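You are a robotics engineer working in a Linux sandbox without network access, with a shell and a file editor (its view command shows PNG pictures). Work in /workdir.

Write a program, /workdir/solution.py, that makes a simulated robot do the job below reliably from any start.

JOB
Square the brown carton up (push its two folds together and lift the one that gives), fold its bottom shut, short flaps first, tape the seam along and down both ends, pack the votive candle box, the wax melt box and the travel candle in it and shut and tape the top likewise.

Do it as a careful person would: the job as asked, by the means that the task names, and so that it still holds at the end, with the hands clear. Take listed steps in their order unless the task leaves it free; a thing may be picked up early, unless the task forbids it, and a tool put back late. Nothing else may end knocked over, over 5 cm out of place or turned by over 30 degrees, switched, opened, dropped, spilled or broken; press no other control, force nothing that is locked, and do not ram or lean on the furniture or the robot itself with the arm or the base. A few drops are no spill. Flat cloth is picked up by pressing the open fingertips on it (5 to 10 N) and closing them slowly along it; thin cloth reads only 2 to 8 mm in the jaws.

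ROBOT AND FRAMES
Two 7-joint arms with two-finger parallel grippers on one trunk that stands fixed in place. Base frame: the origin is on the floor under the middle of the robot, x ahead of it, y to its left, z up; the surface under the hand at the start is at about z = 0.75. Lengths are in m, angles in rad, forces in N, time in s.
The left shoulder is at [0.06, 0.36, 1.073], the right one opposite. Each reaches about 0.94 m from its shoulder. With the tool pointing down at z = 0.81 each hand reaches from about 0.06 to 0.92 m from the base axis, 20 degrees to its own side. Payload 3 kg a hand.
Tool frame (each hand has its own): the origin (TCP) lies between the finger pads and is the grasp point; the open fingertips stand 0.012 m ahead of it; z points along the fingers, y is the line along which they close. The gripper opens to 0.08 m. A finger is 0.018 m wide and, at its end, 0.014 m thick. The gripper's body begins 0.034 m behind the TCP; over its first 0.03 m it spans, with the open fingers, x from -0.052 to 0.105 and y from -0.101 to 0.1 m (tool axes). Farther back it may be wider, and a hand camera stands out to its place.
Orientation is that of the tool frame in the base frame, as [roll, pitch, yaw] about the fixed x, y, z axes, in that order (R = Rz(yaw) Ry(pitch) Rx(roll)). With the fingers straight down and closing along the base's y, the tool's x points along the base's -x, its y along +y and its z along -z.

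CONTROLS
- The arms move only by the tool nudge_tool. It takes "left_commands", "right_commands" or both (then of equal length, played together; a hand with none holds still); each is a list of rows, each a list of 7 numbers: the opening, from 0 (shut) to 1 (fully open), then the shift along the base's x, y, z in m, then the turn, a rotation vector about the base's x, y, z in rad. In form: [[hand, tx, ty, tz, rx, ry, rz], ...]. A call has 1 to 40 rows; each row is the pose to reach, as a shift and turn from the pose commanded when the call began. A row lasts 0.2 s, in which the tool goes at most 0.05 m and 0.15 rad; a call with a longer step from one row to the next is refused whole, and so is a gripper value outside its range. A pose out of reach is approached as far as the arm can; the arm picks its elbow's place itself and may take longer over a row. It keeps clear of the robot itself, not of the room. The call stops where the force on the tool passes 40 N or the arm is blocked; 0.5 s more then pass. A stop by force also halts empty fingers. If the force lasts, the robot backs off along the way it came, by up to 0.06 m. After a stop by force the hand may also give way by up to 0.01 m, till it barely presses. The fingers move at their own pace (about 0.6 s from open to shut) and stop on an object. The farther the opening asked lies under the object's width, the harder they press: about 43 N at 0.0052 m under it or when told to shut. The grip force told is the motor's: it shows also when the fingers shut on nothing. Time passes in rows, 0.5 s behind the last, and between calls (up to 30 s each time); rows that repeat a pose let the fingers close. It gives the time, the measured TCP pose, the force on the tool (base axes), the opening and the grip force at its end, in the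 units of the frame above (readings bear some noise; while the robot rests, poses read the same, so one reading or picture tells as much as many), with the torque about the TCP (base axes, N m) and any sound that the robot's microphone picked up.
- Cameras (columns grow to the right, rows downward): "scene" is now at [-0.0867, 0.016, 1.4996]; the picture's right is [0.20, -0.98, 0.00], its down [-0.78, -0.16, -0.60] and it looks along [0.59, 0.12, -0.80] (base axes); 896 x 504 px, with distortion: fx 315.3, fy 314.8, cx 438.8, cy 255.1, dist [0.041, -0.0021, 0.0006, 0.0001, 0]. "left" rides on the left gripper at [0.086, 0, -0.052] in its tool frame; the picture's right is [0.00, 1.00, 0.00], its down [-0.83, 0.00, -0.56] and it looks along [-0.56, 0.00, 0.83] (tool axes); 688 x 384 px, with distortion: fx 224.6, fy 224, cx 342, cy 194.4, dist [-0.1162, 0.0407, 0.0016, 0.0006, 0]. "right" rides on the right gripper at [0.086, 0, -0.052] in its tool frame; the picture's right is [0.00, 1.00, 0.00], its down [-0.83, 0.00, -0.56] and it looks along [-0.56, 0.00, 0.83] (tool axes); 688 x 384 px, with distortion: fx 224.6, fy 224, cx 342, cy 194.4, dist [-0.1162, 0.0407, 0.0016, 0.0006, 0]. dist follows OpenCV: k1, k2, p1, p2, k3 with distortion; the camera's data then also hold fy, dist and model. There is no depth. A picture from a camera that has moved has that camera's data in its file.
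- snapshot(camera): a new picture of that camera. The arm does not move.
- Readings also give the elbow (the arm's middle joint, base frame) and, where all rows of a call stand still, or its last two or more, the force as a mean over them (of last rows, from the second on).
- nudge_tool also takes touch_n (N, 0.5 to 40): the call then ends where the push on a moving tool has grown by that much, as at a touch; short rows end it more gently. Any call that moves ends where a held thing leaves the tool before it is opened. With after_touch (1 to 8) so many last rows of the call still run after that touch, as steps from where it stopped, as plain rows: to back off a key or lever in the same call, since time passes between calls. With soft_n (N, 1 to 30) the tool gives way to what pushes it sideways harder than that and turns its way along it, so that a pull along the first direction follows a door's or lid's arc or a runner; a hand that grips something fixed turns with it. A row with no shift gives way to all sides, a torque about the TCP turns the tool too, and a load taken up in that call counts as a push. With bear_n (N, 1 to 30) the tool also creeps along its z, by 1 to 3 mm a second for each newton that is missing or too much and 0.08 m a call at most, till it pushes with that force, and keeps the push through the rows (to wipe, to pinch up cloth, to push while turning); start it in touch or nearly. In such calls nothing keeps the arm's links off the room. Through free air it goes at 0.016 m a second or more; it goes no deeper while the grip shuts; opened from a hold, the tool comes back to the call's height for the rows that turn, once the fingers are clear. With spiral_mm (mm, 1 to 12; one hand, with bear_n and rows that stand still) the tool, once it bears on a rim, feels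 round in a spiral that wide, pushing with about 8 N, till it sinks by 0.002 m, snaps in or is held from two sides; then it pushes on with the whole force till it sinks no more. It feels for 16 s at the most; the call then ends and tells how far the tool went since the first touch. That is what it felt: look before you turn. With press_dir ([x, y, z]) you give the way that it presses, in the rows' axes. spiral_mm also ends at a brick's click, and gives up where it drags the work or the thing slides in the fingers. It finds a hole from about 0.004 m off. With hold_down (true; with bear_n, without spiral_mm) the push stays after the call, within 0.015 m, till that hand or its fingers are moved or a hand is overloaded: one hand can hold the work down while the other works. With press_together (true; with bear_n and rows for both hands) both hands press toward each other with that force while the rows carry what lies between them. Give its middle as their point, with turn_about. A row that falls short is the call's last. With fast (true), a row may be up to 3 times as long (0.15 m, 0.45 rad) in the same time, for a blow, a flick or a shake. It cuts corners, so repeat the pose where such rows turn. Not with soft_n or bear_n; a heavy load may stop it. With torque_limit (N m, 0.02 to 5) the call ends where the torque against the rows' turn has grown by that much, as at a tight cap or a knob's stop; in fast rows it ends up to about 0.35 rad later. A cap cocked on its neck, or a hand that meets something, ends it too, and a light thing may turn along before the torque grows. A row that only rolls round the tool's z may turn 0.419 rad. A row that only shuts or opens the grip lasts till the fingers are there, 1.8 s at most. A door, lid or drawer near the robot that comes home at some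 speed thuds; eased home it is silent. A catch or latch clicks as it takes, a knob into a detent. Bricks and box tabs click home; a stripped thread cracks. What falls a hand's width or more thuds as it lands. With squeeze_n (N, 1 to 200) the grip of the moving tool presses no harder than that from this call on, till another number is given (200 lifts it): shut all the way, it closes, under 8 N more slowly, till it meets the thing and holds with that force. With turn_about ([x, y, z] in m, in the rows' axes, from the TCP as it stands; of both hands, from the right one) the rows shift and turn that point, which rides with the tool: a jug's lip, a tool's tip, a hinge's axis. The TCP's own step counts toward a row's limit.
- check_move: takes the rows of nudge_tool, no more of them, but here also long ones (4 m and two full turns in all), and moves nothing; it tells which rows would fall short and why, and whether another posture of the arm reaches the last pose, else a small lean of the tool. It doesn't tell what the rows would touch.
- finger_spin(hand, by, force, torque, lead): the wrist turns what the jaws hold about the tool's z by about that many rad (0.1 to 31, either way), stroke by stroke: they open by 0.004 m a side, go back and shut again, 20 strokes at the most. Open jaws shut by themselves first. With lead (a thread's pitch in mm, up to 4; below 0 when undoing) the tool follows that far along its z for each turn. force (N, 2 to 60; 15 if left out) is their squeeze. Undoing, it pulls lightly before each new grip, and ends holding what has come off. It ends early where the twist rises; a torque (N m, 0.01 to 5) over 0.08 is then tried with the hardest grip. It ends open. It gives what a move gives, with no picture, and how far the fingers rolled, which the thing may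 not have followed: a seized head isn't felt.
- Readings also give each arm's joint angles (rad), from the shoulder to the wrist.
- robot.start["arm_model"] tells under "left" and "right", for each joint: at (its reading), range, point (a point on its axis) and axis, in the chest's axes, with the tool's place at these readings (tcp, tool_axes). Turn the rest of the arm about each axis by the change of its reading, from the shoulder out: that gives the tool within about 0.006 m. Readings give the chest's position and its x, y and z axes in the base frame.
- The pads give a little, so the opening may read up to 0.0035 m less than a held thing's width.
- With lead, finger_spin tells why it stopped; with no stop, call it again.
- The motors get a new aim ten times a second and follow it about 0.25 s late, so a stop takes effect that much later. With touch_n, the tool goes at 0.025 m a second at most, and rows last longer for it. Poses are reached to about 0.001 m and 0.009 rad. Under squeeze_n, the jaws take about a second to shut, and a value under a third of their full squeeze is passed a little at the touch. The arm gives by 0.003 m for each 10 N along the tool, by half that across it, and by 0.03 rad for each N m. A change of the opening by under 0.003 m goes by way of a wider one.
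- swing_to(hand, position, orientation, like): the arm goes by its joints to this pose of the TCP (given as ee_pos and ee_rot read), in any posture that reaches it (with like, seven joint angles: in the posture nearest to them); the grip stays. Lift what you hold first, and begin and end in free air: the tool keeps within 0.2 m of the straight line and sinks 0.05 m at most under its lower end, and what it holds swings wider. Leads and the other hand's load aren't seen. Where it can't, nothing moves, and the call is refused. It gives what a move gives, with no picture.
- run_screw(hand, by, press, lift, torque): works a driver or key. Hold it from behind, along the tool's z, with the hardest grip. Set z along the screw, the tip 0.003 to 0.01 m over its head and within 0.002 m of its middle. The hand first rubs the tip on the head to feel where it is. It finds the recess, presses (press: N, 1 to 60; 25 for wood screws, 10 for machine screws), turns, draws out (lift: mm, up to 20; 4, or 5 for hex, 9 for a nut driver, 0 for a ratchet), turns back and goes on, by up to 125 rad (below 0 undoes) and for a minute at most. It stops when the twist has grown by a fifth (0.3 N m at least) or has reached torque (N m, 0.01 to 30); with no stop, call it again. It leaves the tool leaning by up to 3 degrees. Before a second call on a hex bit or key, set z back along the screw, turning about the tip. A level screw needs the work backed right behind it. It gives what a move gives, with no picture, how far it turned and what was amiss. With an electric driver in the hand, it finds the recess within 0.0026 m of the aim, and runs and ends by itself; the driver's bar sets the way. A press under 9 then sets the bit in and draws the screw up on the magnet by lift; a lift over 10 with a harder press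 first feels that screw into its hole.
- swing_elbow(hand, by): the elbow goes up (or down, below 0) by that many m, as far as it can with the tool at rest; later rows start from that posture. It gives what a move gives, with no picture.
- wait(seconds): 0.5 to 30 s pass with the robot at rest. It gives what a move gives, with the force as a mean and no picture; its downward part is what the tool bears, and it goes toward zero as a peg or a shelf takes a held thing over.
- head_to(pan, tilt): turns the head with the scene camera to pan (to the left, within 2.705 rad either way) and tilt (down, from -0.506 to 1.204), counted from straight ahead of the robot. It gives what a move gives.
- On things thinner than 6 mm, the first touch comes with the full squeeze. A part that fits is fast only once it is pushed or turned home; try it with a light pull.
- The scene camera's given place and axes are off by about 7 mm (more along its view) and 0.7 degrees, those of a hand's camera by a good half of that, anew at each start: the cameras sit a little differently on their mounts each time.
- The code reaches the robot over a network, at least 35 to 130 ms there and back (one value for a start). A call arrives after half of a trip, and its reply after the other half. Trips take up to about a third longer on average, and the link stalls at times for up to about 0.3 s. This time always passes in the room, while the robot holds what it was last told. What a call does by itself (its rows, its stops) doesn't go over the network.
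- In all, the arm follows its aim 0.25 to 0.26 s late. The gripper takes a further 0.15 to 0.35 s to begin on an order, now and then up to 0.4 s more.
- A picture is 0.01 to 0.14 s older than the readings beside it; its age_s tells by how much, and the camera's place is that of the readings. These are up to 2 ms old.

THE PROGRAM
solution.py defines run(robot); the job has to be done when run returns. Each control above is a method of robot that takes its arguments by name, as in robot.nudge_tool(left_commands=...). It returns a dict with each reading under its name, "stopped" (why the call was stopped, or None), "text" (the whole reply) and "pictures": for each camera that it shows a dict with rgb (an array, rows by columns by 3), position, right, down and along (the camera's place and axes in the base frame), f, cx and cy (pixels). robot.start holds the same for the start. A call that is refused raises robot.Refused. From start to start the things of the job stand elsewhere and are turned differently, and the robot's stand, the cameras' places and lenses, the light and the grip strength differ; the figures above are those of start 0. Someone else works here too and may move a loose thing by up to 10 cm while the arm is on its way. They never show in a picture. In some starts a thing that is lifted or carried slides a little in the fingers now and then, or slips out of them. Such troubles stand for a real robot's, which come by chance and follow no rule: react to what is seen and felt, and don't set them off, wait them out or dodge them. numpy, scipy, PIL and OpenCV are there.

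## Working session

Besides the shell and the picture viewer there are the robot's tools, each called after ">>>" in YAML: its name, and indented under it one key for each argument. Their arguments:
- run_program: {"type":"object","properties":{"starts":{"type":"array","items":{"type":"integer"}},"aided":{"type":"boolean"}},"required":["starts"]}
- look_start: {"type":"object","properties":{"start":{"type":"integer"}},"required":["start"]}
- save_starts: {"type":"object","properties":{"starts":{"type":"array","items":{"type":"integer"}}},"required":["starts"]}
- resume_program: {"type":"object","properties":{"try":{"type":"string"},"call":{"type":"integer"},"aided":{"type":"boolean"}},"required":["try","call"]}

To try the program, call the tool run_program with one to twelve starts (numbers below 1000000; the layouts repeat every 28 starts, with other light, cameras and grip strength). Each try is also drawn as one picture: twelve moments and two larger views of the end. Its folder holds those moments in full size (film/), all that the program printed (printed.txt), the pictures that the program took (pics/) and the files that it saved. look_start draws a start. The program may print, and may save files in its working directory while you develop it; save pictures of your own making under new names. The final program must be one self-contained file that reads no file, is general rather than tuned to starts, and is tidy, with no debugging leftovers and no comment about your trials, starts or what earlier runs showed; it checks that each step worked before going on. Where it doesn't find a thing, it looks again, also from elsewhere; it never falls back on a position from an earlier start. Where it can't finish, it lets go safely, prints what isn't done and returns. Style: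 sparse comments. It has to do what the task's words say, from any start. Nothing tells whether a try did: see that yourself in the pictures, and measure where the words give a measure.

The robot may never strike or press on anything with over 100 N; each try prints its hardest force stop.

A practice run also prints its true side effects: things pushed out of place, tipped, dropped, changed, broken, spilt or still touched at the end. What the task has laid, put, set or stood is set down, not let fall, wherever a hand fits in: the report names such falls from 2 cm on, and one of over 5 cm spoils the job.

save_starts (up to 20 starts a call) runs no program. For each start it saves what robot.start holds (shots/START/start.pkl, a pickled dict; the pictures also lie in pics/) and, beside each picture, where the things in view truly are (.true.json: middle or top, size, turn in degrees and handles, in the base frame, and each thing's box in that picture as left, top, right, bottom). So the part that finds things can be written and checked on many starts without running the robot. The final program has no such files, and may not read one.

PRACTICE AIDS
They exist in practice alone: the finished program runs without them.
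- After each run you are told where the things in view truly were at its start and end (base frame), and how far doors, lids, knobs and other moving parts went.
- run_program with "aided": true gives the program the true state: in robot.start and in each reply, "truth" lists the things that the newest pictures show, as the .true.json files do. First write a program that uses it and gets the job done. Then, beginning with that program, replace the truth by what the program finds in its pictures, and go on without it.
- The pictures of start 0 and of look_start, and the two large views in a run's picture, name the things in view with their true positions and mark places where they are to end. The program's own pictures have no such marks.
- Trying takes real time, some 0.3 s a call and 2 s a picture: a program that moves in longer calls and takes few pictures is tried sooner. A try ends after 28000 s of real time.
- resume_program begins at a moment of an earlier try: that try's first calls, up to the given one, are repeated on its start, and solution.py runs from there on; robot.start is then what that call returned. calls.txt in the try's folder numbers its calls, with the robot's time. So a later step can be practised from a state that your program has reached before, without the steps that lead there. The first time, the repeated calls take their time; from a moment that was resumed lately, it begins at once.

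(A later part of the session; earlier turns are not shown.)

```bash
cd /workdir && cat src/f_moves.py
```

```text
def look_ways(f, side):
    return [Way(side, [(f.at(x, OUT[side] * out, height), leaning(OUT[side] * f.y, lean * DEG))], 1.0)
            for x, out, height, lean in ((-0.03, 0.15, 0.33, 10), (0.02, 0.13, 0.35, 10), (-0.08, 0.2, 0.33, 15), (0.02, 0.09, 0.37, 10))]


def end_look_ways(f, top, end):
    return [Way(side, [(f.at(end * x, 0, top + z), leaning(turn(EZ, by * DEG) @ f.x * end, 0))], 1.0)
            for x, z in ((0.13, 0.07), (0.11, 0.12)) for by in (0, 30, -30, 60, -60) for side in SIDES[::-1]]


def drag_ways(route, side, point):
    """A fingertip presses on a point of the flat carton and takes it along a route of frames."""
    def path(azimuths, lean, camera):
        turns = [leaning(turn(EZ, OUT[side] * azimuth * DEG) @ EX, lean * DEG, camera) for azimuth in np.linspace(*azimuths, len(route))]
        poses = [placed(f.at(*point, 2 * CARD), R, (-0.009 * camera * (lean > 0), 0, TIP)) for f, R in zip(route, turns)]
        return [raised(poses[0], 0.09)] + poses + [raised(poses[-1], 0.09)]
    hands = [((180, 180), 0, 1), ((100, 100), 0, 1), ((140, 140), 12, 1), ((135, 135), 25, -1), ((135, 135), 35, -1), ((180, 180), 30, -1)]
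    return [Way(side, path(*hand), 0.0) for hand in hands]


class Squaring:
    """Poses at the two folds of the flat carton: the left hand backs one, the right hand lifts the other."""

    def __init__(self, f):
        self.f, self.gives, self.long, self.pushed = f, -FOLD - 0.002, 0.204, dict.fromkeys(SIDES, 0.0)

    def left(self, y, z, lean=5 * DEG):
        return self.f.at(0, y, z), leaning(self.f.y, lean)

    def right(self, y, z):
        return placed(self.f.at(0, y, z), turn(self.f.x, 5 * DEG) @ self.f.R @ DOWN, (0, -0.04, TIP))

    def beside(self, side, gap):
        return self.left(FOLD + 0.012 + gap, 0.0145) if side == 'left' else self.right(-FOLD - 0.002 - gap, 0.0095)

    def opening(self, side, angle, lean=5):
        a, push = angle * DEG, np.interp(angle, [15, 25, 45], [1, 0.7, 0.3]) * self.pushed[side]
        stays = self.gives + self.long + 0.14 * np.cos(min(a, np.pi / 4)) - 0.04 * min(angle, 45) / 45
        if side == 'left':
            lean = np.interp(angle, [45, 65], [5, lean]) * DEG
            out, up = turn(EZ, lean)[:2, :2] @ (0.046, 0.034) + (0, 0.016)  # the corner of the hand's body, which meets the rising wall
            off = max(0.009 + 0.004 * np.sin(a), out - up / np.tan(a) + 0.004 / np.sin(a))
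            return self.left(stays + off - push, 0.0137 + 0.009 * np.sin(lean) + 0.002 * min(1, angle / 20), lean)
        under = np.interp(angle, [2, 60, 78], [0.004, 0.006, 0.011])
        return self.right(stays - self.long - 0.14 * np.cos(a) - 0.004 * np.sin(a) + push, 0.008 + 0.14 * np.sin(a) - under)

    def ways(self, side):
        def path(angles, lean):
            poses = [self.beside(side, 0.008)] + [self.opening(side, a, lean) for a in angles]
            return [raised(poses[0], 0.1)] + poses + [raised(poses[-1], 0.1)]
        if side == 'right':
            return [Way(side, path((2, 25, 45, 65, 85, 110, 138), 0), 1.0)]
        return [Way(side, path((2, 25, 45, 65, 85), lean), 0.7, lean, (), (hand_cloud([self.opening('right', 85)]),)) for lean in (5, 15)]

    def tube(self):
        return self.f.moved(0, self.gives + self.long / 2 + 0.14 * np.cos(np.pi / 4) - 0.04)


class Tipping:
    """Both hands clasp the carton and carry it through a quarter turn about the line between them."""

    KINDS = {  # half width, outline in x and z and the clasped point (from the walls' middle), the hands' first pitch, the turn
        'tube': (0.1035, both(0.1185), both(0.074), (0, 0.025), -32, 90),
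        'inverted': (0.074, both(0.1035), (-0.1185, 0.05), (0.02, 0.01), 55, -90),
        'side': (0.074, (-0.05, 0.1185), both(0.1035), (0.022, 0.045), 62, -90)}
    LEANS = (52, 44, 60)

    def __init__(self, stance, start, end):
        self.start, self.end = start, end
        self.half, xs, zs, self.grab, self.pitch, self.by = self.KINDS[stance]
        self.corners = box(xs, (0,), zs)

    def pose(self, side, style, share, gap=0.0, lift=0.0):
        f = self.start.toward(self.end, np.clip(2 * share - 0.5, 0, 1))
        angle, out = self.by * share * DEG, OUT[side] * f.y
        height = -(self.corners @ turn(EY, angle).T)[:, 2].min()
        point = f.at(*(turn(EY, angle) @ vec(self.grab[0], 0, self.grab[1]))) + EZ * (height + lift) + out * (self.half + gap)
        return placed(point, turn(f.y, style[0] * DEG + angle) @ leaning(out, style[1] * DEG, -1), (0.009, 0, TIP))

    def carry(self, side, style, gap=0.0):
        return [self.pose(side, style, share, gap, 0.012) for share in np.linspace(0, 1, 11)]

    def ways(self, side):
        def path(style):
            return ([self.pose(side, style, 0, 0.03, 0.09), self.pose(side, style, 0, 0.012)] + self.carry(side, style)
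                    + [self.pose(side, style, 1, 0.012), self.pose(side, style, 1, 0.03, 0.09)])

        def camera_clear(pitch, lean):
            crossing = self.grab + vec(np.sin(pitch * DEG), np.cos(pitch * DEG)) * 0.064 / np.cos(lean * DEG)
            return (crossing > self.corners.max(0)[::2] - 0.006).any()

        styles = [(self.pitch + more, lean) for lean in self.LEANS for more in (0, -12, 12, -24)]
        return [Way(side, path(style), 0.6, style) for style in styles if camera_clear(*style)]


class Shifting(Tipping):
    """Both hands clasp the carton and move it as it stands."""

    KINDS = {'inverted': (0.074, both(0.1035), (-0.1185, 0.05), (0, 0.025), 0, 0),
             'upright': (0.074, both(0.1035), both(0.05), (0, 0.025), 0, 0)}
    LEANS = (60, 52)


def pinch_ways(carton, end, rim):
    """A hand pinches one of the upright long flaps and carries the carton by it; a quarter turn may go either way round."""
    def path(start, edge, flip):
        def pose(f, z):
            return placed(f.at(0, edge * HALF_WIDE, rim + FLAP + z), f.R @ turn(EZ, flip) @ DOWN)
        carry = [pose(start.toward(end, share), -0.011) for share in np.linspace(0, 1, 7)]
        return [pose(start, 0.03), pose(start, -0.025)] + carry + [pose(end, -0.025), pose(end, 0.03)]
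    starts = [f for f in (carton.moved(yaw=np.pi), carton) if abs(wrap(f.yaw - end.yaw)) < 2]
    return [Way(side, path(start, edge, flip), 0.5) for side in SIDES[::-1] for edge in (-1, 1) for flip in (0, np.pi) for start in starts]


class Flap:
    """One of the upper flaps; angles are in degrees, 0 upright and 90 shut."""

    def __init__(self, f, rim, out, across):
        """out points from the carton's middle to the hinge; across is the place along it, as x and y."""
        long = abs(out @ f.y) > 0.5
        self.out, self.hinge = out, f.at(*across, rim - CARD * (not long)) + out * (HALF_WIDE if long else HALF_LONG)

    def along(self, angle):
        return EZ * np.cos(angle * DEG) - self.out * np.sin(angle * DEG)

    def edge(self, angle, force):
        """Where a fingertip is sent to press down on the free edge with a force."""
        return self.hinge + self.along(angle) * (FLAP + 0.001) + EZ * (CARD / 2 * abs(np.sin(angle * DEG)) - force * GIVE)

    def face(self, angle, R, gap=0.0, side=1, r=0.048):
        """The fingertips on the outer (1) or inner (-1) face; they roll from corner to corner, so that nothing slips."""
        normal = side * self.along(angle - 90)
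        corner = -0.009 * np.sign(R[:, 0] @ normal)
        r -= corner * side * np.sign(R[:, 0] @ self.out)
        return placed(self.hinge + self.along(angle) * r + normal * (CARD / 2 + gap), R, (corner, 0, TIP))


class Folding:
    """Poses for shutting the upper flaps. Pressing on their edges keeps the force on the light carton downward."""

    def __init__(self, f, rim, angles=(0, 0, 0, 0)):
        self.f, self.rim, self.start = f, rim, dict(zip(('left', 'right', 1, -1), angles))

    def short(self, side, end, angle, force=None):
        force = np.interp(angle, [15, 40, 90], [9, 6, 4]) if force is None else force
        flap, beyond = Flap(self.f, self.rim, end * self.f.x, (0, OUT[side] * 0.028)), 0.018 * np.tan(max(0, angle - 90) * DEG)
        return placed(flap.edge(angle, force) + flap.out * 0.004 + EZ * beyond, leaning(OUT[side] * self.f.y, 0))

    def short_ways(self):
        def path(side):
            return [pose for end in (1, -1) for pose in (raised(self.short(side, end, 0), 0.035), self.short(side, end, 0),
                                                         self.short(side, end, 100), raised(self.short(side, end, 60), 0.05))]
        return [Way(side, path(side), 0.0) for side in SIDES]

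    def hold(self, lean, lift=0.0):
        at = self.f.at(0, 0.04 - 0.06 * np.tan(lean * DEG), self.rim - 0.005 + lift)
        return placed(at, leaning(self.f.y, lean * DEG), (0.009 * (lean > 0), 0, TIP))

    def hold_ways(self):
        right = hand_cloud(self.right_ways()[0].poses[:3])
        return [Way('left', [self.hold(lean, 0.1), self.hold(lean)], 1.0, lean, (), (right,)) for lean in (0, 10, 18)]

    def right(self, angle, force=None):
        force = np.interp(angle, [15, 45, 90], [11, 7, 16]) if force is None else force
        edge = Flap(self.f, self.rim, -self.f.y, (0.045, 0)).edge(angle, force)
        return placed(edge, leaning(-self.f.y, np.interp(angle, [0, 45], [22, 32]) * DEG))

    def right_face(self, angle, gap=0.0):
        return Flap(self.f, self.rim, -self.f.y, (0.045, 0)).face(angle, leaning(-self.f.y, 35 * DEG), gap, r=0.05)

    def right_ways(self):
        first = self.right(self.start['right'])
        left = hand_cloud(self.left_ways()[0].poses[2:4])
        return [Way('right', [raised(first, 0.035), first, self.right(45), self.right_face(90)], 0.5, None, (), (left,))]

    def left(self, style, angle, force=None):
        force = np.interp(angle, [15, 45, 90], [12, 7, 9]) if force is None else force
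        edge = Flap(self.f, self.rim, self.f.y, (style[2], 0)).edge(angle, force)
        edge += self.f.y * np.interp(angle, [0, 30, 60, 85], [0.004, 0.0055, 0.0055, 0.001])
        return placed(edge, leaning(turn(EZ, style[0] * DEG) @ self.f.x, style[1] * DEG), (0.009, 0, TIP))

    def left_ways(self):
        def path(style):
            poses = [self.left(style, angle) for angle in (self.start['left'], 45, 90)]
            return [raised(poses[0], 0.035)] + poses + [raised(poses[-1], 0.04)]
        return [Way('left', path(style), 0.0, style) for style in ((135, 30, -0.06), (120, 30, -0.06), (135, 20, -0.055), (112, 25, -0.06))]

    def pin(self, lift=0.0):
        return placed(self.f.at(0.03, 0.06, self.rim + CARD / 2 + lift), leaning(self.f.y, 45 * DEG), (0.009, 0, TIP))

    def pin_ways(self):
        return [Way('left', [self.pin(0.04), self.pin()], 0.9)]

    def wing(self, side, angle, face, gap=0.0):
        out = OUT[side] * self.f.y
        return Flap(self.f, self.rim, out, (0, 0)).face(angle, leaning(out, (35 if face > 0 else 20) * DEG), gap, face)

    def spread_ways(self, side):
        return [Way(side, [raised(self.wing(side, 0, -1, 0.01), 0.05)] + [self.wing(side, a, -1) for a in (0, -45, -95)], 0.0)]

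    def raise_ways(self, side):
        outside = self.wing(side, -55, 1, 0.02)
        return [Way(side, [raised(outside, 0.08), outside, self.wing(side, -25, 1), self.wing(side, 16, 1)], 0.0)]


def from_window(table, point):
    """The shift that brings a hand at a point out from under the window's sill."""
    return -table.y * np.clip(0.205 + table.local(point)[1], 0, 0.12)


class Carrying:
    """Poses for one of the goods. A shallow grip lets it hang low in the carton, where the hand's body does not fit."""

    # The place along the carton, and the height of what is under it there.
    PACKED = {'votive candle box': (0.04, 0.009), 'wax melt box': (0.04, 0.049), 'travel candle': (-0.042, 0.009)}
    DEEPEST = 0.053

    def __init__(self, name, table):
        self.name, self.table = name, table
        self.long, self.wide, self.tall = GOODS[name][1]

    def grip(self, f, flip=0.0, lean=0.0, roll=0.0):
        depth = min(0.017 + 0.009 * abs(np.sin(lean * DEG)), self.tall - 0.008)
        return placed(f.at(0, 0, self.tall - depth), f.R @ turn(EZ, flip) @ turn(EY, lean * DEG) @ turn(EX, roll * DEG) @ DOWN)

    def visit(self, f, style, height):
        """From a height down to the grip; near the window the hand comes in under the sill."""
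        take, away = self.grip(f, *style), from_window(self.table, f.o)
        return [(take[0] + away + EZ * height, take[1]), (take[0] + away + EZ * 0.05, take[1]), raised(take, 0.04), take]

    def styles(self, f, leans):
        flips = sorted(np.arange(8) * np.pi / 4 if self.long == self.wide else (0, np.pi), key=lambda flip: abs(wrap(f.yaw + flip)))
        rolls = (0, 7, -7) if self.long != self.wide and self.table.local(f.o)[1] > -0.16 else (0,)
        return [(side, opening, (flip, lean, roll)) for lean in leans for roll in rolls for opening in (1.0, (self.wide + 0.011) / 0.08)
                for side in SIDES[::1 if f.o[1] > 0 else -1] if OUT[side] * f.o[1] > -0.3 for flip in flips]

    def setting(self, f, style, height):
        return self.visit(f, style[:2], height)

    def packing(self, carton):
        """The hand's body goes across the carton, between the short flaps, with its camera toward the middle."""
        x, floor = self.PACKED[self.name]
        low = self.grip(Frame(*carton.at(x)[:2], carton.yaw + np.pi * (x < 0)))
        return [raised(low, 0.2), raised(low, max(floor, TABLE + self.DEEPEST + TIP - low[0][2]))]

    def ways(self, start, height, leans, onward, carton):
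        styles = self.styles(start, leans)
        paths = {style: self.visit(start, style, 0.1) + self.visit(start, style, height)[2::-1] + onward(style)
                 for style in {s[2] for s in styles}}
        shun = (carton_block(carton),)
        clear = {style for style, path in paths.items() if clearance(hand_balls(path[:-1]), shun) > 0}
        return [Way(side, paths[style], opening, style, (), shun) for side, opening, style in styles if style in clear]

    def moving_ways(self, start, end, height, carton):
        return self.ways(start, height, (0, -15, 20, 32, 44), lambda style: self.setting(end, style, height), carton)

    def packing_ways(self, start, f):
        return self.ways(start, 0.2, (0,), lambda style: self.packing(f), Sight('upright', f, SPREAD))


def gun_grip(f, tilt=0.0, held=(0, 0)):
    """The hand on the gun, which may be tilted up about its nose; held tells how it has slid: toward the fingertips, and round."""
    R = f.R @ turn(EY, tilt * DEG)
    return f.at(GUN_NOSE) + R @ vec(-GUN_NOSE, 0, GUN_MIDDLE + held[0]), R @ turn(EY, held[1]) @ DOWN


def gun_lift(f, held=(0, 0)):
    """The nose stays on the table till the gun is so steep that its weight no longer turns it in a weak grip."""
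    return [gun_grip(f, tilt, held) for tilt in arc(0, 33)] + [raised(gun_grip(f, 33, held), 0.04)]


def gun_ways(f, onward=()):
    """Ways to take the gun; with onward ways, in a posture from which the arm gets to them without a swing."""
    poses = [raised(gun_grip(f), 0.13)] + gun_lift(f)[::7]
    return [Way('right', poses + [raised(poses[-1], 0.16)] + way.poses, 0.7) for way in onward] or [Way('right', poses, 0.7)]


class Overturning:
    """Held lightly by its butt, the gun swings down to hang from the fingers; it is turned round and laid on its other side."""

    BUTT, SPAN, LEAN = -0.102, 0.235, 35 * DEG
    HANGING = np.array([(0, 0, 0.167, 0.07), (0, 0, 0.245, 0.04)])

    def __init__(self, start, end):
        self.start, self.end = start, end

    def lift(self, flip):
        return [(self.start.at(self.BUTT + 0.14 * (1 - np.cos(a)), 0, GUN_MIDDLE + 0.3 * np.sin(a)), self.start.R @ turn(EZ, flip) @ DOWN)
                for a in arc(0, 90, 15) * DEG]

    def carry(self, flip, by, height, x):
        p, R = self.lift(flip)[-1]
        a, b = vec(*p[:2], TABLE + height), self.end.at(x, 0, height)
        poses = [(a + (b - a) * share, turn(EZ, by * share) @ R) for share in np.linspace(0, 1, 4)]
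        return poses + [(self.end.at(x, 0, 0.31), turn(self.end.y, -self.LEAN) @ poses[-1][1])]

    def lay(self, pose):
        drop = pose[0][2] - TABLE - GUN_MIDDLE - 0.004
        return [(pose[0] - self.end.x * self.SPAN * np.sin(a) - EZ * drop * (1 - np.cos(a)),
                 turn(self.end.y, self.LEAN * (1 - np.cos(a))) @ pose[1]) for a in arc(0, 90, 10) * DEG]

    def ways(self, blocks):
        def path(style):
            lift, carry = self.lift(style[0]), self.carry(*style)
            return [raised(lift[0], 0.16)] + lift + carry + self.lay(raised(carry[-1], -0.04))
        by = (self.end.yaw - self.start.yaw + np.pi) % (2 * np.pi)
        styles = [(flip, turned, height, x) for height in (0.33, 0.45, 0.55) for x in (0.09, 0.13, 0.04)
                  for flip in (0, np.pi) for turned in (by, by - 2 * np.pi)]
        clear = [style for style in styles if clearance(hand_balls(self.carry(*style), self.HANGING), blocks) > 0]
        return [Way('right', path(style), 0.7, style) for style in clear or styles]


def blade_lead(pitch):
    """How much nearer than the roller the blade comes to the near wall as the gun is tilted."""
    return max(0, 0.024 * np.sin(pitch * DEG) - 0.0075 * np.cos(pitch * DEG) - ROLLER)


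class Taping:
    """Poses of the hand for the gun's roller: up the far end, along the seam and down the near end."""

    TAIL, TOP, CUT = 0.052, 85, 64
    END = HALF_LONG + 0.006 + ROLLER

    def __init__(self, f, rim):
        self.f, self.top, self.reach = f, rim + CARD / 2, 0.168
        self.low = self.top - self.TAIL

    def pose(self, x, z, pitch):
        G = self.f.R @ turn(EY, pitch * DEG) @ turn(EX, np.pi / 2)
        return self.f.at(x, 0, z) + G @ vec(-self.reach, 0.031, 0), G @ DOWN

    def ways(self):
        def path(far, near):
            end, top = self.END, self.top + ROLLER
            return [self.pose(end + 0.012, top + 0.04, far), self.pose(end + 0.012, self.low, far), self.pose(end, top, far),
                    self.pose(0.02, top, self.TOP), self.pose(-end, top, near + 4), self.pose(-end, self.low, near),
                    self.pose(-end - blade_lead(self.CUT), self.low, self.CUT), self.pose(-end - 0.02, top + 0.04, self.CUT)]
        return [Way('right', path(*style), 0.0, style, [GUN_BALLS]) for style in ((98, 38), (91, 38), (91, 43))]


def closing_moves(f):
    """The ways for each move that shuts the carton at a frame, the tightest first."""
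    low, high = (Folding(f, rim) for rim in sorted(RIM.values()))
    skewed = f.moved(yaw=-3 * DEG)  # standing on its flaps, the carton yields to the right under the hands
    moves = [Taping(f, low.rim).ways(), Taping(skewed, high.rim).ways(), Taping(f, high.rim).ways()]
    moves += [[way._replace(poses=way.poses[:5]) for way in Tipping('inverted', f, f).ways(side)] for side in SIDES]
    for folding in (low, high):
        moves += [folding.left_ways(), folding.pin_ways(), folding.short_ways(), folding.hold_ways(), folding.right_ways()]
    return moves + [ways(side) for ways in (low.spread_ways, low.raise_ways) for side in SIDES]


def turning_moves(site, f):
    """The ways for each move that takes the carton from the work site, turns it over at a frame and brings it back."""
    moves = [tipping.ways(side) for tipping in (Tipping('side', f, f), Tipping('inverted', site, f)) for side in SIDES]
    return moves + [pinch_ways(f.moved(yaw=np.pi / 2), site, RIM['inverted'])] + [pinch_ways(f, site, RIM['upright'])] * (f is not site)
```

```bash
cd /workdir && cat src/j_job.py
```

```text
class Job:
    def __init__(self, robot):
        self.rig = Rig(robot)
        self.eyes = Eyes(self.rig)
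        self.planner = self.site = self.turning = self.needed = self.gun_home = None
        self.creased, self.cut, self.taped, self.packed = set(), set(), set(), set()
        self.outcomes, self.failures, self.shifted = [], Counter(), False

    def work(self):
        for _ in range(120):
            step = self.next_step()
            if not step:
                break
            checkpoint(self, step.__name__)  # DEV
            try:
                step()
            except Exception as trouble:
                print(f'Trouble in {step.__name__}: {trouble}')
                note_end(self)  # DEV
                self.failures[step.__name__] += 1
                self.let_go()
                if self.failures[step.__name__] > 5:
                    break
                if isinstance(trouble, Unreachable) and self.needed is not None:
                    self.needed = None
                    self.planner.spurned += [self.site, self.turning] * (self.failures[step.__name__] > 1)
                if self.eyes.sight and step != self.review:
                    self.outcomes.append(self.eyes.sight)
        self.withdraw()

    def next_step(self):
        """What is to be done next, going by what was last seen."""
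        if not self.planner:
            return self.survey
        if self.rig.load['right']:
            return self.lay_gun
        if self.outcomes:
            return self.review
        if self.eyes.overturned():
            return self.turn_gun_over
        if self.gun_home:
            return self.take_gun
        if 'upright' in self.taped:
            return None
        if self.needed is None:
            return self.plan
        stance, f, (*longs, _, _) = self.eyes.sight
        if stance == 'flat':
            return self.square
        if min(longs) > -28 and self.planner.hindering(self.needed):
            return self.clear
        if stance not in RIM or stance in self.taped:
            return self.tip
        off = f.facing(self.site.yaw).off(self.site, 0.2)
        if np.abs(longs).max() < 18 and not self.packed and off > 0.03 + 0.02 * self.failures['carry']:
            return self.carry
        if stance == 'upright' and len(self.packed) < len(GOODS):
            return self.pack if max(longs) < -28 else self.spread_longs
        if min(longs) < -22:
            return self.raise_longs
        if not self.shifted and off > (0.008 if self.failures['seal'] else 0.03) and self.planner.cramped(f):
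            return self.shift
        return self.seal if stance in self.creased else self.crease_shorts

    def withdraw(self):
        """Lays down what is still held and takes the hands clear."""
        rig = self.rig
        if rig.load['right']:
            with suppress(Failed):
                self.lay_gun()
        if rig.load['right']:
            rig.move({'right': [rig.shifted('right', -0.5 * EZ)]}, step=0.02, touch_n=3)
            rig.set_grip('right', 0.7)
        self.let_go()

    def undone(self):
        sealed = [stance for stance in self.taped if self.failures[stance] < 3]
        parts = {'squaring the carton up': self.eyes.sight and self.eyes.sight.stance != 'flat',
                 'shutting and taping the bottom': 'inverted' in sealed,
                 **{f'packing the {name}': name in self.packed for name in GOODS},
                 'shutting and taping the top': 'upright' in sealed, 'putting the tape gun back': not self.gun_home}
        return [part for part, done in parts.items() if not done]

    def let_go(self):
        """Frees the hands after a mishap and draws them up; the gun is kept until it can be laid down."""
        rig, table, paths = self.rig, self.eyes.table, {}
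        rig.spare_walls({side: [rig.aimed[side]] for side in SIDES})
        rig.wait()
        for side in SIDES:
            if rig.load[side] and not rig.holds(side):
                rig.load[side] = ()
                self.eyes.lose('tape gun', side)
            if not rig.load[side] and rig.grip[side] < 0.05 and rig.width(side) > 0.0015:
                rig.set_grip(side, min(1.0, rig.width(side) / 0.08 + 0.25))
            p, R = rig.aimed[side]
            back = p + (0.015 * EZ if rig.load[side] else -0.02 * R[:, 2])
            out = back + 0.02 * EZ + (from_window(table, back) if table else 0)
            paths[side] = [(back, R), (out, R), (vec(*out[:2], max(out[2], TABLE + 0.3 + 0.12 * bool(rig.load[side]))), R)]
        if rig.move(paths, step=0.02):
            for side in SIDES:
                top = paths[side][2]
                rig.move({side: [raised(top, rig.aimed[side][0][2] - top[0][2]), top]}, step=0.02)

    def survey(self):
        self.eyes.survey()
        self.planner = Planner(self.rig, self.eyes.table)

    def plan(self):
        planner = self.planner
        self.site, closing = planner.work_site()
        self.turning, turning = planner.turning_site(self.site, planner.hindering(closing))
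        self.needed = np.vstack([closing, turning, swept(gun_ways(self.eyes.at['tape gun']))])
        print('site', self.site, 'turning', self.turning)  # DEV

    def review(self):
        """Sees what has become of the carton, and finds what has slipped out of a hand."""
        eyes = self.eyes
        eyes.see_carton(self.outcomes, self.failures['review'])
        stance, f, flaps = eyes.sight
        if stance in self.cut and min(flaps[:2]) > 75:
            if eyes.see_tape():
                self.taped.add(stance)
            else:
                print('The tape does not run along the seam and down both ends.')
                self.failures[stance] += 1
                if self.failures[stance] > 2:
                    self.taped.add(stance)
        for name in eyes.models:
            if name not in self.rig.room and name not in self.packed:
                eyes.locate(name)
                if name in GOODS and stance == 'upright' and (np.abs(f.local(eyes.at[name].o)[:2]) < (HALF_LONG, HALF_WIDE)).all():
                    self.packed.add(name)
                    del self.rig.room[name]
        if self.gun_home and not eyes.overturned() and eyes.at['tape gun'].off(self.gun_home) < 0.025:
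            self.gun_home = None
        self.outcomes, self.cut = [], set()

    def clear(self, more=()):
        """Puts goods that are in the way aside."""
        needed = np.vstack([self.needed, *more])
        for _ in range(6):
            names = self.planner.hindering(needed)
            if not names:
                return
            self.park(names[0], needed)
        raise Failed('the goods could not be put out of the way')

    def lay_flat(self):
        """Clears the way and slides the flat carton to where it can be squared."""
        eyes, planner, goal = self.eyes, self.planner, None
        for _ in range(7):
            if goal is None:
                goal, balls = planner.squaring_site(eyes.carton, (self.turning, self.site), planner.hindering(self.needed))
                print('flat', eyes.carton, 'to', goal)  # DEV
                self.clear([balls])
                for name in GOODS:
                    if not self.failures['square'] and planner.cut_off(name, eyes.at[name], self.site):
                        self.park(name, np.vstack([self.needed, balls]))
                eyes.see_carton([eyes.sight])
            flat = eyes.carton
            off = flat.off(goal, FOLD)
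            if off < 0.03 and min(self.rig.choose(Squaring(flat).ways(side))[0] for side in SIDES) > 0.05:
                return
            route = planner.drag_route(flat, goal) if off > 0.004 else None
            if route is None or planner.hindering(carried(LYING, route[len(route) // 3:])):
                goal = None
            else:
                self.drag(strokes_of(route)[0])
        raise Failed('the flat carton could not be laid ready')

    def drag(self, stroke):
        rig = self.rig
        ways = self.planner.drag_hands(stroke, ('carton',))[1]
        rig.enter_both(ways[:1], ways[1:])
        self.eyes.check_carton(*SIDES)
        rig.go({way.side: [raised(way.poses[1], 0.004)] for way in ways}, step=0.005, touch_n=15)
        gone = rig.bear(dict.fromkeys(SIDES, -EZ), 4, 0.016)
        rig.go({way.side: [raised(pose, 0.004 - gone[way.side]) for pose in way.poses[2:-1]] for way in ways}, step=0.012)
        state(rig, 'dragged')  # DEV
        rig.go({way.side: [raised(way.poses[-2], 0.01), way.poses[-1]] for way in ways}, step=0.03)
        self.eyes.see_carton([Sight('flat', stroke[-1])])

    def square(self):
        self.lay_flat()
        rig, f = self.rig, self.eyes.carton
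        moves = Squaring(f)
        lean = rig.enter_both(*map(moves.ways, SIDES))[0].style
        self.eyes.check_carton(*SIDES)
        rig.go({side: [raised(moves.beside(side, 0.008), 0.025)] for side in SIDES}, step=0.03)
        rig.go({side: [moves.beside(side, 0.008), moves.beside(side, 0.0)] for side in SIDES}, step=0.005)
        rig.bear({side: -OUT[side] * f.y for side in SIDES}, 21, 0.025)
        left, right = (rig.pose(side) for side in SIDES)
        moves.gives = f.local(right[0] + right[1] @ vec(0, -0.04, TIP))[1]
        moves.long = f.local(left[0])[1] - 0.009 - moves.gives - 0.14
        moves.pushed = {side: OUT[side] * (rig.pose(side)[0] - rig.aimed[side][0]) @ f.y for side in SIDES}
        state(rig, f'pushed {moves.gives:.4f} {moves.long:.4f}')  # DEV
        if abs(moves.long - 0.2) > 0.008:
            raise Failed('the hands did not meet the two folds')
        self.outcomes = [Sight('tube', f.moved(0, 0.005))]
        for first, last in ((2, 25), (25, 60), (60, 85)):
            rig.go({side: [moves.opening(side, a, lean) for a in arc(first, last, 3)[1:]] for side in SIDES}, step=0.008)
            state(rig, f'opened {last}')  # DEV
        rig.bear({'right': -EZ}, 19, 0.012)
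        state(rig, 'borne')  # DEV
        rig.go({'left': [rig.shifted('left', f.y * 0.02 + EZ * 0.01), rig.shifted('left', f.y * 0.07 + EZ * 0.14)]}, step=0.03)

        def round_from(pose, first, angle, by=0.0):
            chord = vec(0, np.cos(first * DEG) - np.cos(angle * DEG), np.sin(angle * DEG) - np.sin(first * DEG))
            return pose[0] + 0.14 * f.R @ chord + by, pose[1]

        # The folds are pushed well past square, since they spring back.
        rig.go({'right': [round_from(rig.aimed['right'], 81.5, a) for a in arc(84, 134, 3)]}, step=0.01)
        rig.wait(2)
        state(rig, 'creased')  # DEV
        easing = [round_from(rig.pose('right'), 135, a,
                             np.interp(a, [100, 135], [0.007, 0]) * EZ - np.interp(a, [100, 120], [0.005, 0]) * f.y)
                  for a in arc(132, 82, 3)]
        rig.go({'right': easing + [(easing[-1][0] - f.y * 0.03 + EZ * 0.03, easing[-1][1])]}, step=0.01)

    def tip(self):
        stance, f, _ = sight = self.eyes.sight
        end = self.planner.landing(f, (self.turning, self.site)) if stance == 'tube' else self.turning
        tipped = Sight(TIPPED[stance], end.moved(yaw=np.pi / 2 * (stance == 'tube')))
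        self.clasp(Tipping(stance, f, end), [tipped, sight._replace(frame=end)])

    def shift(self):
        sight, self.shifted = self.eyes.sight, True
        self.clasp(Shifting(sight.stance, sight.frame, self.site), [sight._replace(frame=self.site)])

    def clasp(self, moves, outcomes):
        rig, f = self.rig, moves.start
        style = {way.side: way.style for way in rig.enter_both(*map(moves.ways, SIDES))}
        self.eyes.check_carton(*SIDES)

        def poses(*at):
            return {side: [moves.pose(side, style[side], *where) for where in at] for side in SIDES}

        rig.go(poses((0, 0.014, 0.02), (0, 0.012), (0, 0.003)), step=0.02)
        gap = 0.003
        for _ in range(8):
            push = np.mean([OUT[side] * rig.force(side) @ f.y for side in SIDES])
            if push > 6.5:
                break
            gap -= min(0.003, (9 - push) * GIVE)
            rig.go(poses((0, gap)), step=0.003)
        else:
            raise Failed('the hands did not meet the carton')
        state(rig, f'clasped {gap:.4f} {list(style.values())}')  # DEV
        self.outcomes = outcomes
        rig.go({side: moves.carry(side, style[side], gap) for side in SIDES}, step=0.015, angle=0.08)
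        rig.go(poses((1, gap)), step=0.003)
        state(rig, 'set down')  # DEV
        rig.go(poses((1, gap + 0.003), (1, 0.012)), step=0.005)
        rig.go(poses((1, 0.03, 0.09)))

    def carry(self):
        rig, sight = self.rig, self.eyes.sight
        way = rig.enter(pinch_ways(sight.frame, self.site, RIM[sight.stance]))
        side = way.side
        self.eyes.check_carton(side)
        rig.go({side: way.poses[1:2]}, step=0.02)
        rig.set_grip(side, 0)
        state(rig, f'pinched {side} {rig.width(side):.4f}')  # DEV
        if rig.width(side) < 0.001:
            raise Failed('the fingers missed the flap')
        self.outcomes = [sight._replace(frame=self.site)]
        rig.go({side: way.poses[2:-2]}, step=0.012, angle=0.08)
        rig.go({side: way.poses[-2:-1]}, step=0.004)
        rig.set_grip(side, 0.5)
        rig.go({side: [raised(rig.aimed[side], 0.055)]})

    def folding(self):
        stance, f, flaps = self.eyes.sight
        return Folding(f, RIM[stance], flaps)

    def crease_shorts(self):
        """Folds both short flaps in, past level, since they spring back."""
        rig, sight, folding = self.rig, self.eyes.sight, self.folding()
        side, crease = rig.enter(folding.short_ways()).side, 106 if sight.stance == 'inverted' else 103
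        self.eyes.check_carton(side)
        self.outcomes = [sight._replace(flaps=(*sight.flaps[:2], 50, 50))]
        for end in (1, -1):
            def at(angle, force=None):
                return folding.short(side, end, angle, force)
            rig.go({side: [raised(at(0, 0), 0.02), at(0, -9)]}, step=0.03)
            rig.go({side: [at(0)]}, step=0.002)
            state(rig, 'on short')  # DEV
            rig.go({side: [at(a) for a in arc(0, crease)]}, step=0.01)
            state(rig, 'short')  # DEV
            rig.go({side: [at(a, 0) for a in arc(crease, 60, 12)] + [raised(at(60, 0), 0.055)]})
        self.creased.add(sight.stance)

    def shut_longs(self, folding):
        """Folds the long flaps over the short ones; ends with the left fingertips across the seam."""
        rig, f, start = self.rig, folding.f, folding.start['right']
        if start < 25:
            lean = rig.enter(folding.hold_ways()).style
            self.eyes.check_carton('left')
            rig.go({'left': [folding.hold(lean, 0.052)]}, step=0.02)
            rig.go({'left': [folding.hold(lean)]}, step=0.004)
            state(rig, 'held')  # DEV
        rig.enter(folding.right_ways(), beside=start < 25)
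        rig.go({'right': [folding.right(start, -9)]}, step=0.01)
        rig.go({'right': [folding.right(a) for a in arc(start, max(45, start))]}, step=0.005)
        state(rig, 'right 45')  # DEV
        if start < 25:
            rig.go({'left': [folding.hold(lean, 0.02)]}, step=0.01)
            rig.go({'left': [(folding.hold(lean, 0.095)[0] + f.y * 0.005, leaning(f.y, max(10, lean) * DEG))]}, step=0.02)
        rig.go({'right': [folding.right(a) for a in arc(max(45, start), 90)]}, step=0.01)
        rig.go({'right': [folding.right(a, 0) for a in arc(90, 45, 12)] + [folding.right_face(45, 0.008)]}, step=0.01)
        rig.go({'right': [folding.right_face(a, -0.002) for a in arc(50, 90)] + [folding.right_face(90, -0.004)]}, step=0.01)
        state(rig, 'right shut')  # DEV
        style, start = rig.enter(folding.left_ways(), beside=True).style, folding.start['left']
        rig.go({'left': [folding.left(style, start, -9)]}, step=0.01)
        rig.go({'left': [folding.left(style, a) for a in arc(start, max(62, start))]}, step=0.005)
        state(rig, 'left 62')  # DEV
        if rig.force('left')[2] < 1.2 and start < 40:
            raise Failed('the left flap slipped off the fingertips')
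        rig.go({'left': [folding.left(style, a) for a in arc(max(62, start), 90)] + [(*folding.left(style, 90), 0.22)] * 3}, step=0.005)
        rig.go({'left': [folding.left(style, 90, 20)], 'right': [folding.right_face(90, 0.004)]}, step=0.002)
        rig.go({'right': [folding.right_face(90, 0.02), raised(rig.shifted('right', -f.y * 0.1), 0.12)]})
        state(rig, 'seam held')  # DEV
        if rig.force('left')[2] < 3:
            raise Failed('the left hand is not on the seam')

    def seal(self):
        sight, folding, self.shifted = self.eyes.sight, self.folding(), False
        self.outcomes = [sight._replace(flaps=(left, right, 50, 50)) for left, right in ((45, 45), (sight.flaps[0], 45))]
        self.shut_longs(folding)
        self.outcomes.insert(0, sight._replace(flaps=(90, 90, 90, 90)))
        self.eyes.see_shut(self.outcomes)
        folding = self.folding()
        self.rig.room['carton'] = [Block(folding.f, both(0.13), both(0.095), (0, folding.rim + 0.02))]
        self.tape(folding, self.bring_gun(folding))
        self.cut.add(sight.stance)

    def bring_gun(self, folding):
        """Brings the gun behind the carton; if it has slid in the hand on the way, it is gripped anew."""
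        rig, moves = self.rig, Taping(folding.f, folding.rim)
        if rig.choose(moves.ways(), enough=0)[0] < 0:
            raise Unreachable('the tape gun cannot be led over the carton')
        for _ in range(5):
            gripped = self.take_gun(moves.ways())
            way = rig.enter(moves.ways(), beside=True)
            if not rig.holds('right'):
                raise Failed('the tape gun slipped out')
            seen = self.eyes.gun_in_hand()
            if seen is not None and (np.abs([[1, 0], [0, 1], [1, moves.reach]] @ (seen - gripped)) < (0.007, 7 * DEG, 0.011)).all():
                return Rolling(rig, moves, *way.style)
            self.lay_gun(True)
        raise Failed('the tape gun keeps sliding in the hand')

    def take_gun(self, onward=()):
        """Grips the handle right at the roll, where the head's weight turns it least; tells how it lies in the hand."""
        rig, eyes, ignore = self.rig, self.eyes, ('tape gun', 'carton')
        for _ in range(6):
            ways = gun_ways(eyes.at['tape gun'], onward)
            rig.enter(ways if rig.choose(ways, ignore)[0] > 0.15 else gun_ways(eyes.at['tape gun']), ignore, bool(onward))
            if eyes.locate('tape gun', eyes.look('right', 'scene'), ('right',)) > 0.012:
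                continue
            if eyes.overturned():
                raise Failed('the tape gun lies on its wrong side')
            f = eyes.at['tape gun']
            self.gun_home, behind = self.gun_home or f, gun_grip(f.moved(-0.006))
            rig.go({'right': [raised(behind, 0.035)]}, step=0.03)
            if not rig.move({'right': [raised(behind, 0.002)]}, step=0.01, touch_n=5):
                rig.go({'right': [gun_grip(f.moved(0.001))]}, step=0.004)
                rig.set_grip('right', 0)
                gripped = eyes.gun_in_hand()
                if abs(rig.width('right') - 0.022) < 0.004:
                    rig.move({'right': gun_lift(f.moved(0.001))}, 0.008, 0.05)
                    rig.wait()
                    state(rig, f'gun {rig.width("right"):.4f} {rig.now["right_grip_force"]}')  # DEV
                    if rig.holds('right'):
                        rig.load['right'] = (GUN_BALLS,)
                        del rig.room['tape gun']
                        return np.zeros(2) if gripped is None else gripped
                rig.set_grip('right', 0.7)
            rig.go({'right': [rig.shifted('right', EZ * 0.05), raised(behind, 0.2)]})
            eyes.locate('tape gun', eyes.look('right', 'scene'), ('right',))
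        raise Failed('the tape gun could not be gripped')

    def turn_gun_over(self):
        rig, eyes = self.rig, self.eyes
        moves = Overturning(eyes.at['tape gun'], self.gun_home or eyes.at['tape gun'])
        others = [block for name, blocks in rig.room.items() if name != 'tape gun' for block in blocks]
        style = rig.enter(moves.ways(others), ('tape gun',)).style
        if eyes.locate('tape gun', eyes.look('right', 'scene')) > 0.012 or not eyes.overturned():
            return
        moves.start, self.gun_home = eyes.at['tape gun'], moves.end
        grip, *lift = moves.lift(style[0])
        rig.go({'right': [raised(grip, 0.04)]}, step=0.03)
        rig.go({'right': [grip]}, step=0.005, touch_n=5)
        rig.set_grip('right', 0, squeeze_n=10)
        state(rig, f'butt {rig.width("right"):.4f} {rig.now["right_grip_force"]} {np.round(style, 2)}')  # DEV
        rig.move({'right': lift}, step=0.012)
        rig.set_grip('right', 0, squeeze_n=200)
        state(rig, f'hangs {rig.width("right"):.4f} {rig.now["right_grip_force"]} {rig.torque("right")}'); eyes.look('scene')  # DEV
        if rig.holds('right'):
            rig.move({'right': moves.carry(*style)}, step=0.02, angle=0.1)
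            state(rig, f'over {rig.width("right"):.4f} {rig.torque("right")}'); eyes.look('scene')  # DEV
        if rig.holds('right'):
            rig.move({'right': [rig.shifted('right', -0.08 * EZ)]}, step=0.002, touch_n=2)
            state(rig, f'touch {rig.width("right"):.4f} {rig.aimed["right"][0]}'); eyes.look('scene')  # DEV
            rig.move({'right': moves.lay(rig.aimed['right'])}, step=0.01, touch_n=15)
            state(rig, f'laid {rig.width("right"):.4f} {rig.aimed["right"][0]}'); eyes.look('scene')  # DEV
        rig.set_grip('right', 0.7)
        eyes.models['tape gun'], eyes.at['tape gun'], self.outcomes = GUN, moves.end, [eyes.sight]
        del rig.room['tape gun']
        rig.go({'right': [rig.shifted('right', 0.13 * EZ)]}, step=0.02)

    def lay_gun(self, beside=False):
        rig, eyes = self.rig, self.eyes
        homes = [self.gun_home.moved(x, y) for x, y in ((0, 0), (0, 0.018), (0, -0.018), (-0.018, 0))]
        ways = [Way('right', [raised(gun_lift(home)[-1], 0.03), raised(gun_grip(home), 0.03)], 0.0, home, [GUN_BALLS]) for home in homes]
        home = rig.enter(ways, (), beside).style
        seen = eyes.gun_in_hand()
        held = (0, 0) if seen is None else (max(0, seen[0]), seen[1])
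        rig.move({'right': [raised(gun_grip(home, tilt, held), 0.005) for tilt in arc(33, 0)]}, 0.005, 0.06, touch_n=10)
        if not rig.holds('right'):
            raise Failed('the tape gun slipped out')
        rig.bear({'right': -EZ}, 1.5, 0.03)
        rig.set_grip('right', 0.7)
        rig.load['right'] = ()
        eyes.note('tape gun', home)
        rig.go({'right': [raised(gun_grip(home.moved(-0.005)), 0.002), raised(gun_grip(home), 0.13)]}, step=0.005, touch_n=15)
        eyes.locate('tape gun', eyes.look('right', 'scene'), ('right',) if beside else SIDES)
        if eyes.at['tape gun'].off(self.gun_home) < 0.03:
            self.gun_home = None
        elif not beside:
            raise Failed('the tape gun is not back in its place')

    def tape(self, folding, rolling):
        """The left hand holds the seam ahead of the roller, and then the carton beside the tape."""
        rig, f = self.rig, folding.f
        rolling.up_far_end()
        state(rig, f'top {rolling.at} rips {rig.heard.count("rip")} {rolling.pitch} {rolling.near} reach {rolling.moves.reach:.4f}')  # DEV
        rolling.along(0.08, 0.06, 0.04, 0.02)
        rig.go({'left': [rig.shifted('left', EZ * 0.03)]}, step=0.006)
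        rig.move({'left': [rig.shifted('left', f.R @ vec(-0.02, 0.1, 0.02))]})
        rig.enter(folding.pin_ways(), beside=True)
        rig.go({'left': [folding.pin(0.004)]}, step=0.012)
        rig.bear({'left': -EZ}, 10, 0.016)
        rolling.along(0.0, -0.02, -0.035, -0.05, -0.065, -0.08, -0.095)
        rolling.down_near_end()
        state(rig, f'near wall {rolling.at} rips {rig.heard.count("rip")}')  # DEV
        rolling.cut()
        state(rig, f'cut {rolling.pitch}')  # DEV
        rig.go({'left': [folding.pin(0.05)]}, step=0.02)

    def spread_longs(self):
        rig, sight, folding = self.rig, self.eyes.sight, self.folding()
        rig.enter_both(*map(folding.spread_ways, SIDES))
        self.eyes.check_carton(*SIDES)
        self.outcomes = [sight._replace(flaps=SPREAD)]
        rig.go({side: [folding.wing(side, 0, -1, 0.01)] for side in SIDES}, step=0.015)
        rig.go({side: [folding.wing(side, a, -1) for a in arc(0, -95)] for side in SIDES}, step=0.01)
        rig.go({side: [folding.wing(side, a, -1) for a in arc(-95, -40, 12)] + [raised(folding.wing(side, -30, -1), 0.08)]
                for side in SIDES}, step=0.015)

    def raise_longs(self):
        rig, sight, folding = self.rig, self.eyes.sight, self.folding()
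        rig.enter_both(*map(folding.raise_ways, SIDES))
        self.eyes.check_carton(*SIDES)
        self.outcomes = [sight._replace(flaps=(-8, -8, 0, 0))]
        rig.go({side: [folding.wing(side, -55, 1, 0.02)] for side in SIDES}, step=0.02)
        rig.go({side: [folding.wing(side, a, 1) for a in arc(-55, -5)] for side in SIDES}, step=0.008)
        rig.move({side: [folding.wing(side, a, 1) for a in arc(-5, 16)] for side in SIDES}, step=0.005, touch_n=12)
        rig.go({side: [folding.wing(side, -5, 1, 0.02), raised(folding.wing(side, -5, 1, 0.025), 0.06)] for side in SIDES}, step=0.015)

    def pick(self, goods, ways_from):
        """Grips one of the goods after a last look at it."""
        rig, eyes, name = self.rig, self.eyes, goods.name
        for _ in range(5):
            way = rig.enter(ways_from(eyes.at[name]), (name, 'carton'))
            side = way.side
            if eyes.locate(name, eyes.look(side, 'scene')) > 0.012:
                continue
            path = goods.visit(eyes.at[name], way.style, 0.1)
            rig.go({side: path[:3]}, step=0.025)
            if not rig.move({side: path[3:]}, step=0.01, touch_n=4):
                rig.set_grip(side, 0)
                state(rig, f'picked {name} {rig.width(side):.4f} {way.side} {np.round(way.style, 1)}')  # DEV
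                if 0.02 < rig.width(side) < goods.wide + 0.008:
                    return way
                rig.set_grip(side, way.opening)
            rig.go({side: path[2::-1]}, step=0.025)
            eyes.locate(name, eyes.look(side, 'scene'))
        raise Failed(f'the {name} could not be gripped')

    def move_goods(self, goods, height, ways_from, put):
        """Picks one of the goods, lifts it to a height and has it put down; if that fails, it goes back to its place."""
        rig, way = self.rig, self.pick(goods, ways_from)
        side, start = way.side, self.eyes.at[goods.name]
        del rig.room[goods.name]
        try:
            rig.go({side: [raised(rig.aimed[side], 0.02)]}, step=0.01)
            rig.go({side: goods.visit(start, way.style, height)[2::-1]}, step=0.03)
            put(way)
        except Failed:
            self.eyes.lose(goods.name, side)
            if rig.holds(side):
                p, R = rig.aimed[side]
                rig.go({side: [(p + from_window(goods.table, p) + EZ * max(0, TABLE + height + 0.03 - p[2]), R)]})
                self.set_down(goods, way, start, height)
            raise

    def set_down(self, goods, way, place, height):
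        rig, side, path = self.rig, way.side, goods.setting(place, way.style, height)
        rig.go({side: path[:3]}, step=0.03)
        rig.move({side: [raised(path[3], -0.002)]}, step=0.004, touch_n=5)
        rig.set_grip(side, way.opening)
        self.eyes.note(goods.name, place)
        rig.go({side: goods.setting(place, way.style, 0.1)[2::-1]}, step=0.025)
        self.eyes.locate(goods.name, self.eyes.look(side, 'scene'))

    def park(self, name, needed):
        goods, height = Carrying(name, self.eyes.table), 0.08 if self.eyes.sight.stance == 'flat' else 0.21
        end = self.planner.parking(name, self.eyes.at[name], self.site, needed, height, self.eyes.sight)
        print('park', name, self.eyes.at[name], end)  # DEV
        self.move_goods(goods, height, lambda f: goods.moving_ways(f, end, height, self.eyes.sight),
                        lambda way: self.set_down(goods, way, end, height))

    def pack(self):
        rig, eyes, name = self.rig, self.eyes, next(name for name in GOODS if name not in self.packed)
        goods, carton = Carrying(name, eyes.table), eyes.carton
        over, put = goods.packing(carton)

        def lower(way):
            side = way.side
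            rig.go({side: [over]}, step=0.03)
            eyes.check_carton()
            rig.go({side: [raised(put, 0.04)]}, step=0.025)
            rig.go({side: [raised(put, 0.012)]}, step=0.007)
            for _ in range(4):
                above = rig.aimed[side][0][2] - put[0][2]
                if above > 0.0005 and rig.force(side)[2] < 20:
                    rig.go({side: [rig.shifted(side, -EZ * min(above, 0.004))]})
            state(rig, f'lowered {rig.pose(side)[0][2] - put[0][2]:.4f} {rig.width(side):.4f}')  # DEV
            rig.set_grip(side, (goods.wide + 0.012) / 0.08)
            rig.go({side: [over]}, step=0.025)
            inside = grid(carton, both(0.085), both(0.055), 0.005) + EZ * 0.05
            share = (eyes.view(side).shows(GOODS[name][0], inside) > 0).mean()
            print(f'  packed share {share:.2f}')  # DEV
            if share < 0.025:
                raise Failed(f'the {name} is not in the carton')
            self.packed.add(name)

        if rig.choose(goods.packing_ways(eyes.at[name], carton), (name, 'carton'))[0] < 0.2:
            self.park(name, carried(STANDING, [carton]))
        self.move_goods(goods, 0.2, lambda f: goods.packing_ways(f, carton), lower)
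        if len(self.packed) == len(GOODS):
            self.outcomes = [eyes.sight]


def run(robot):
    job = Job(robot)
    job.work()
    if job.undone():
        print('Not done:', ', '.join(job.undone()))
```

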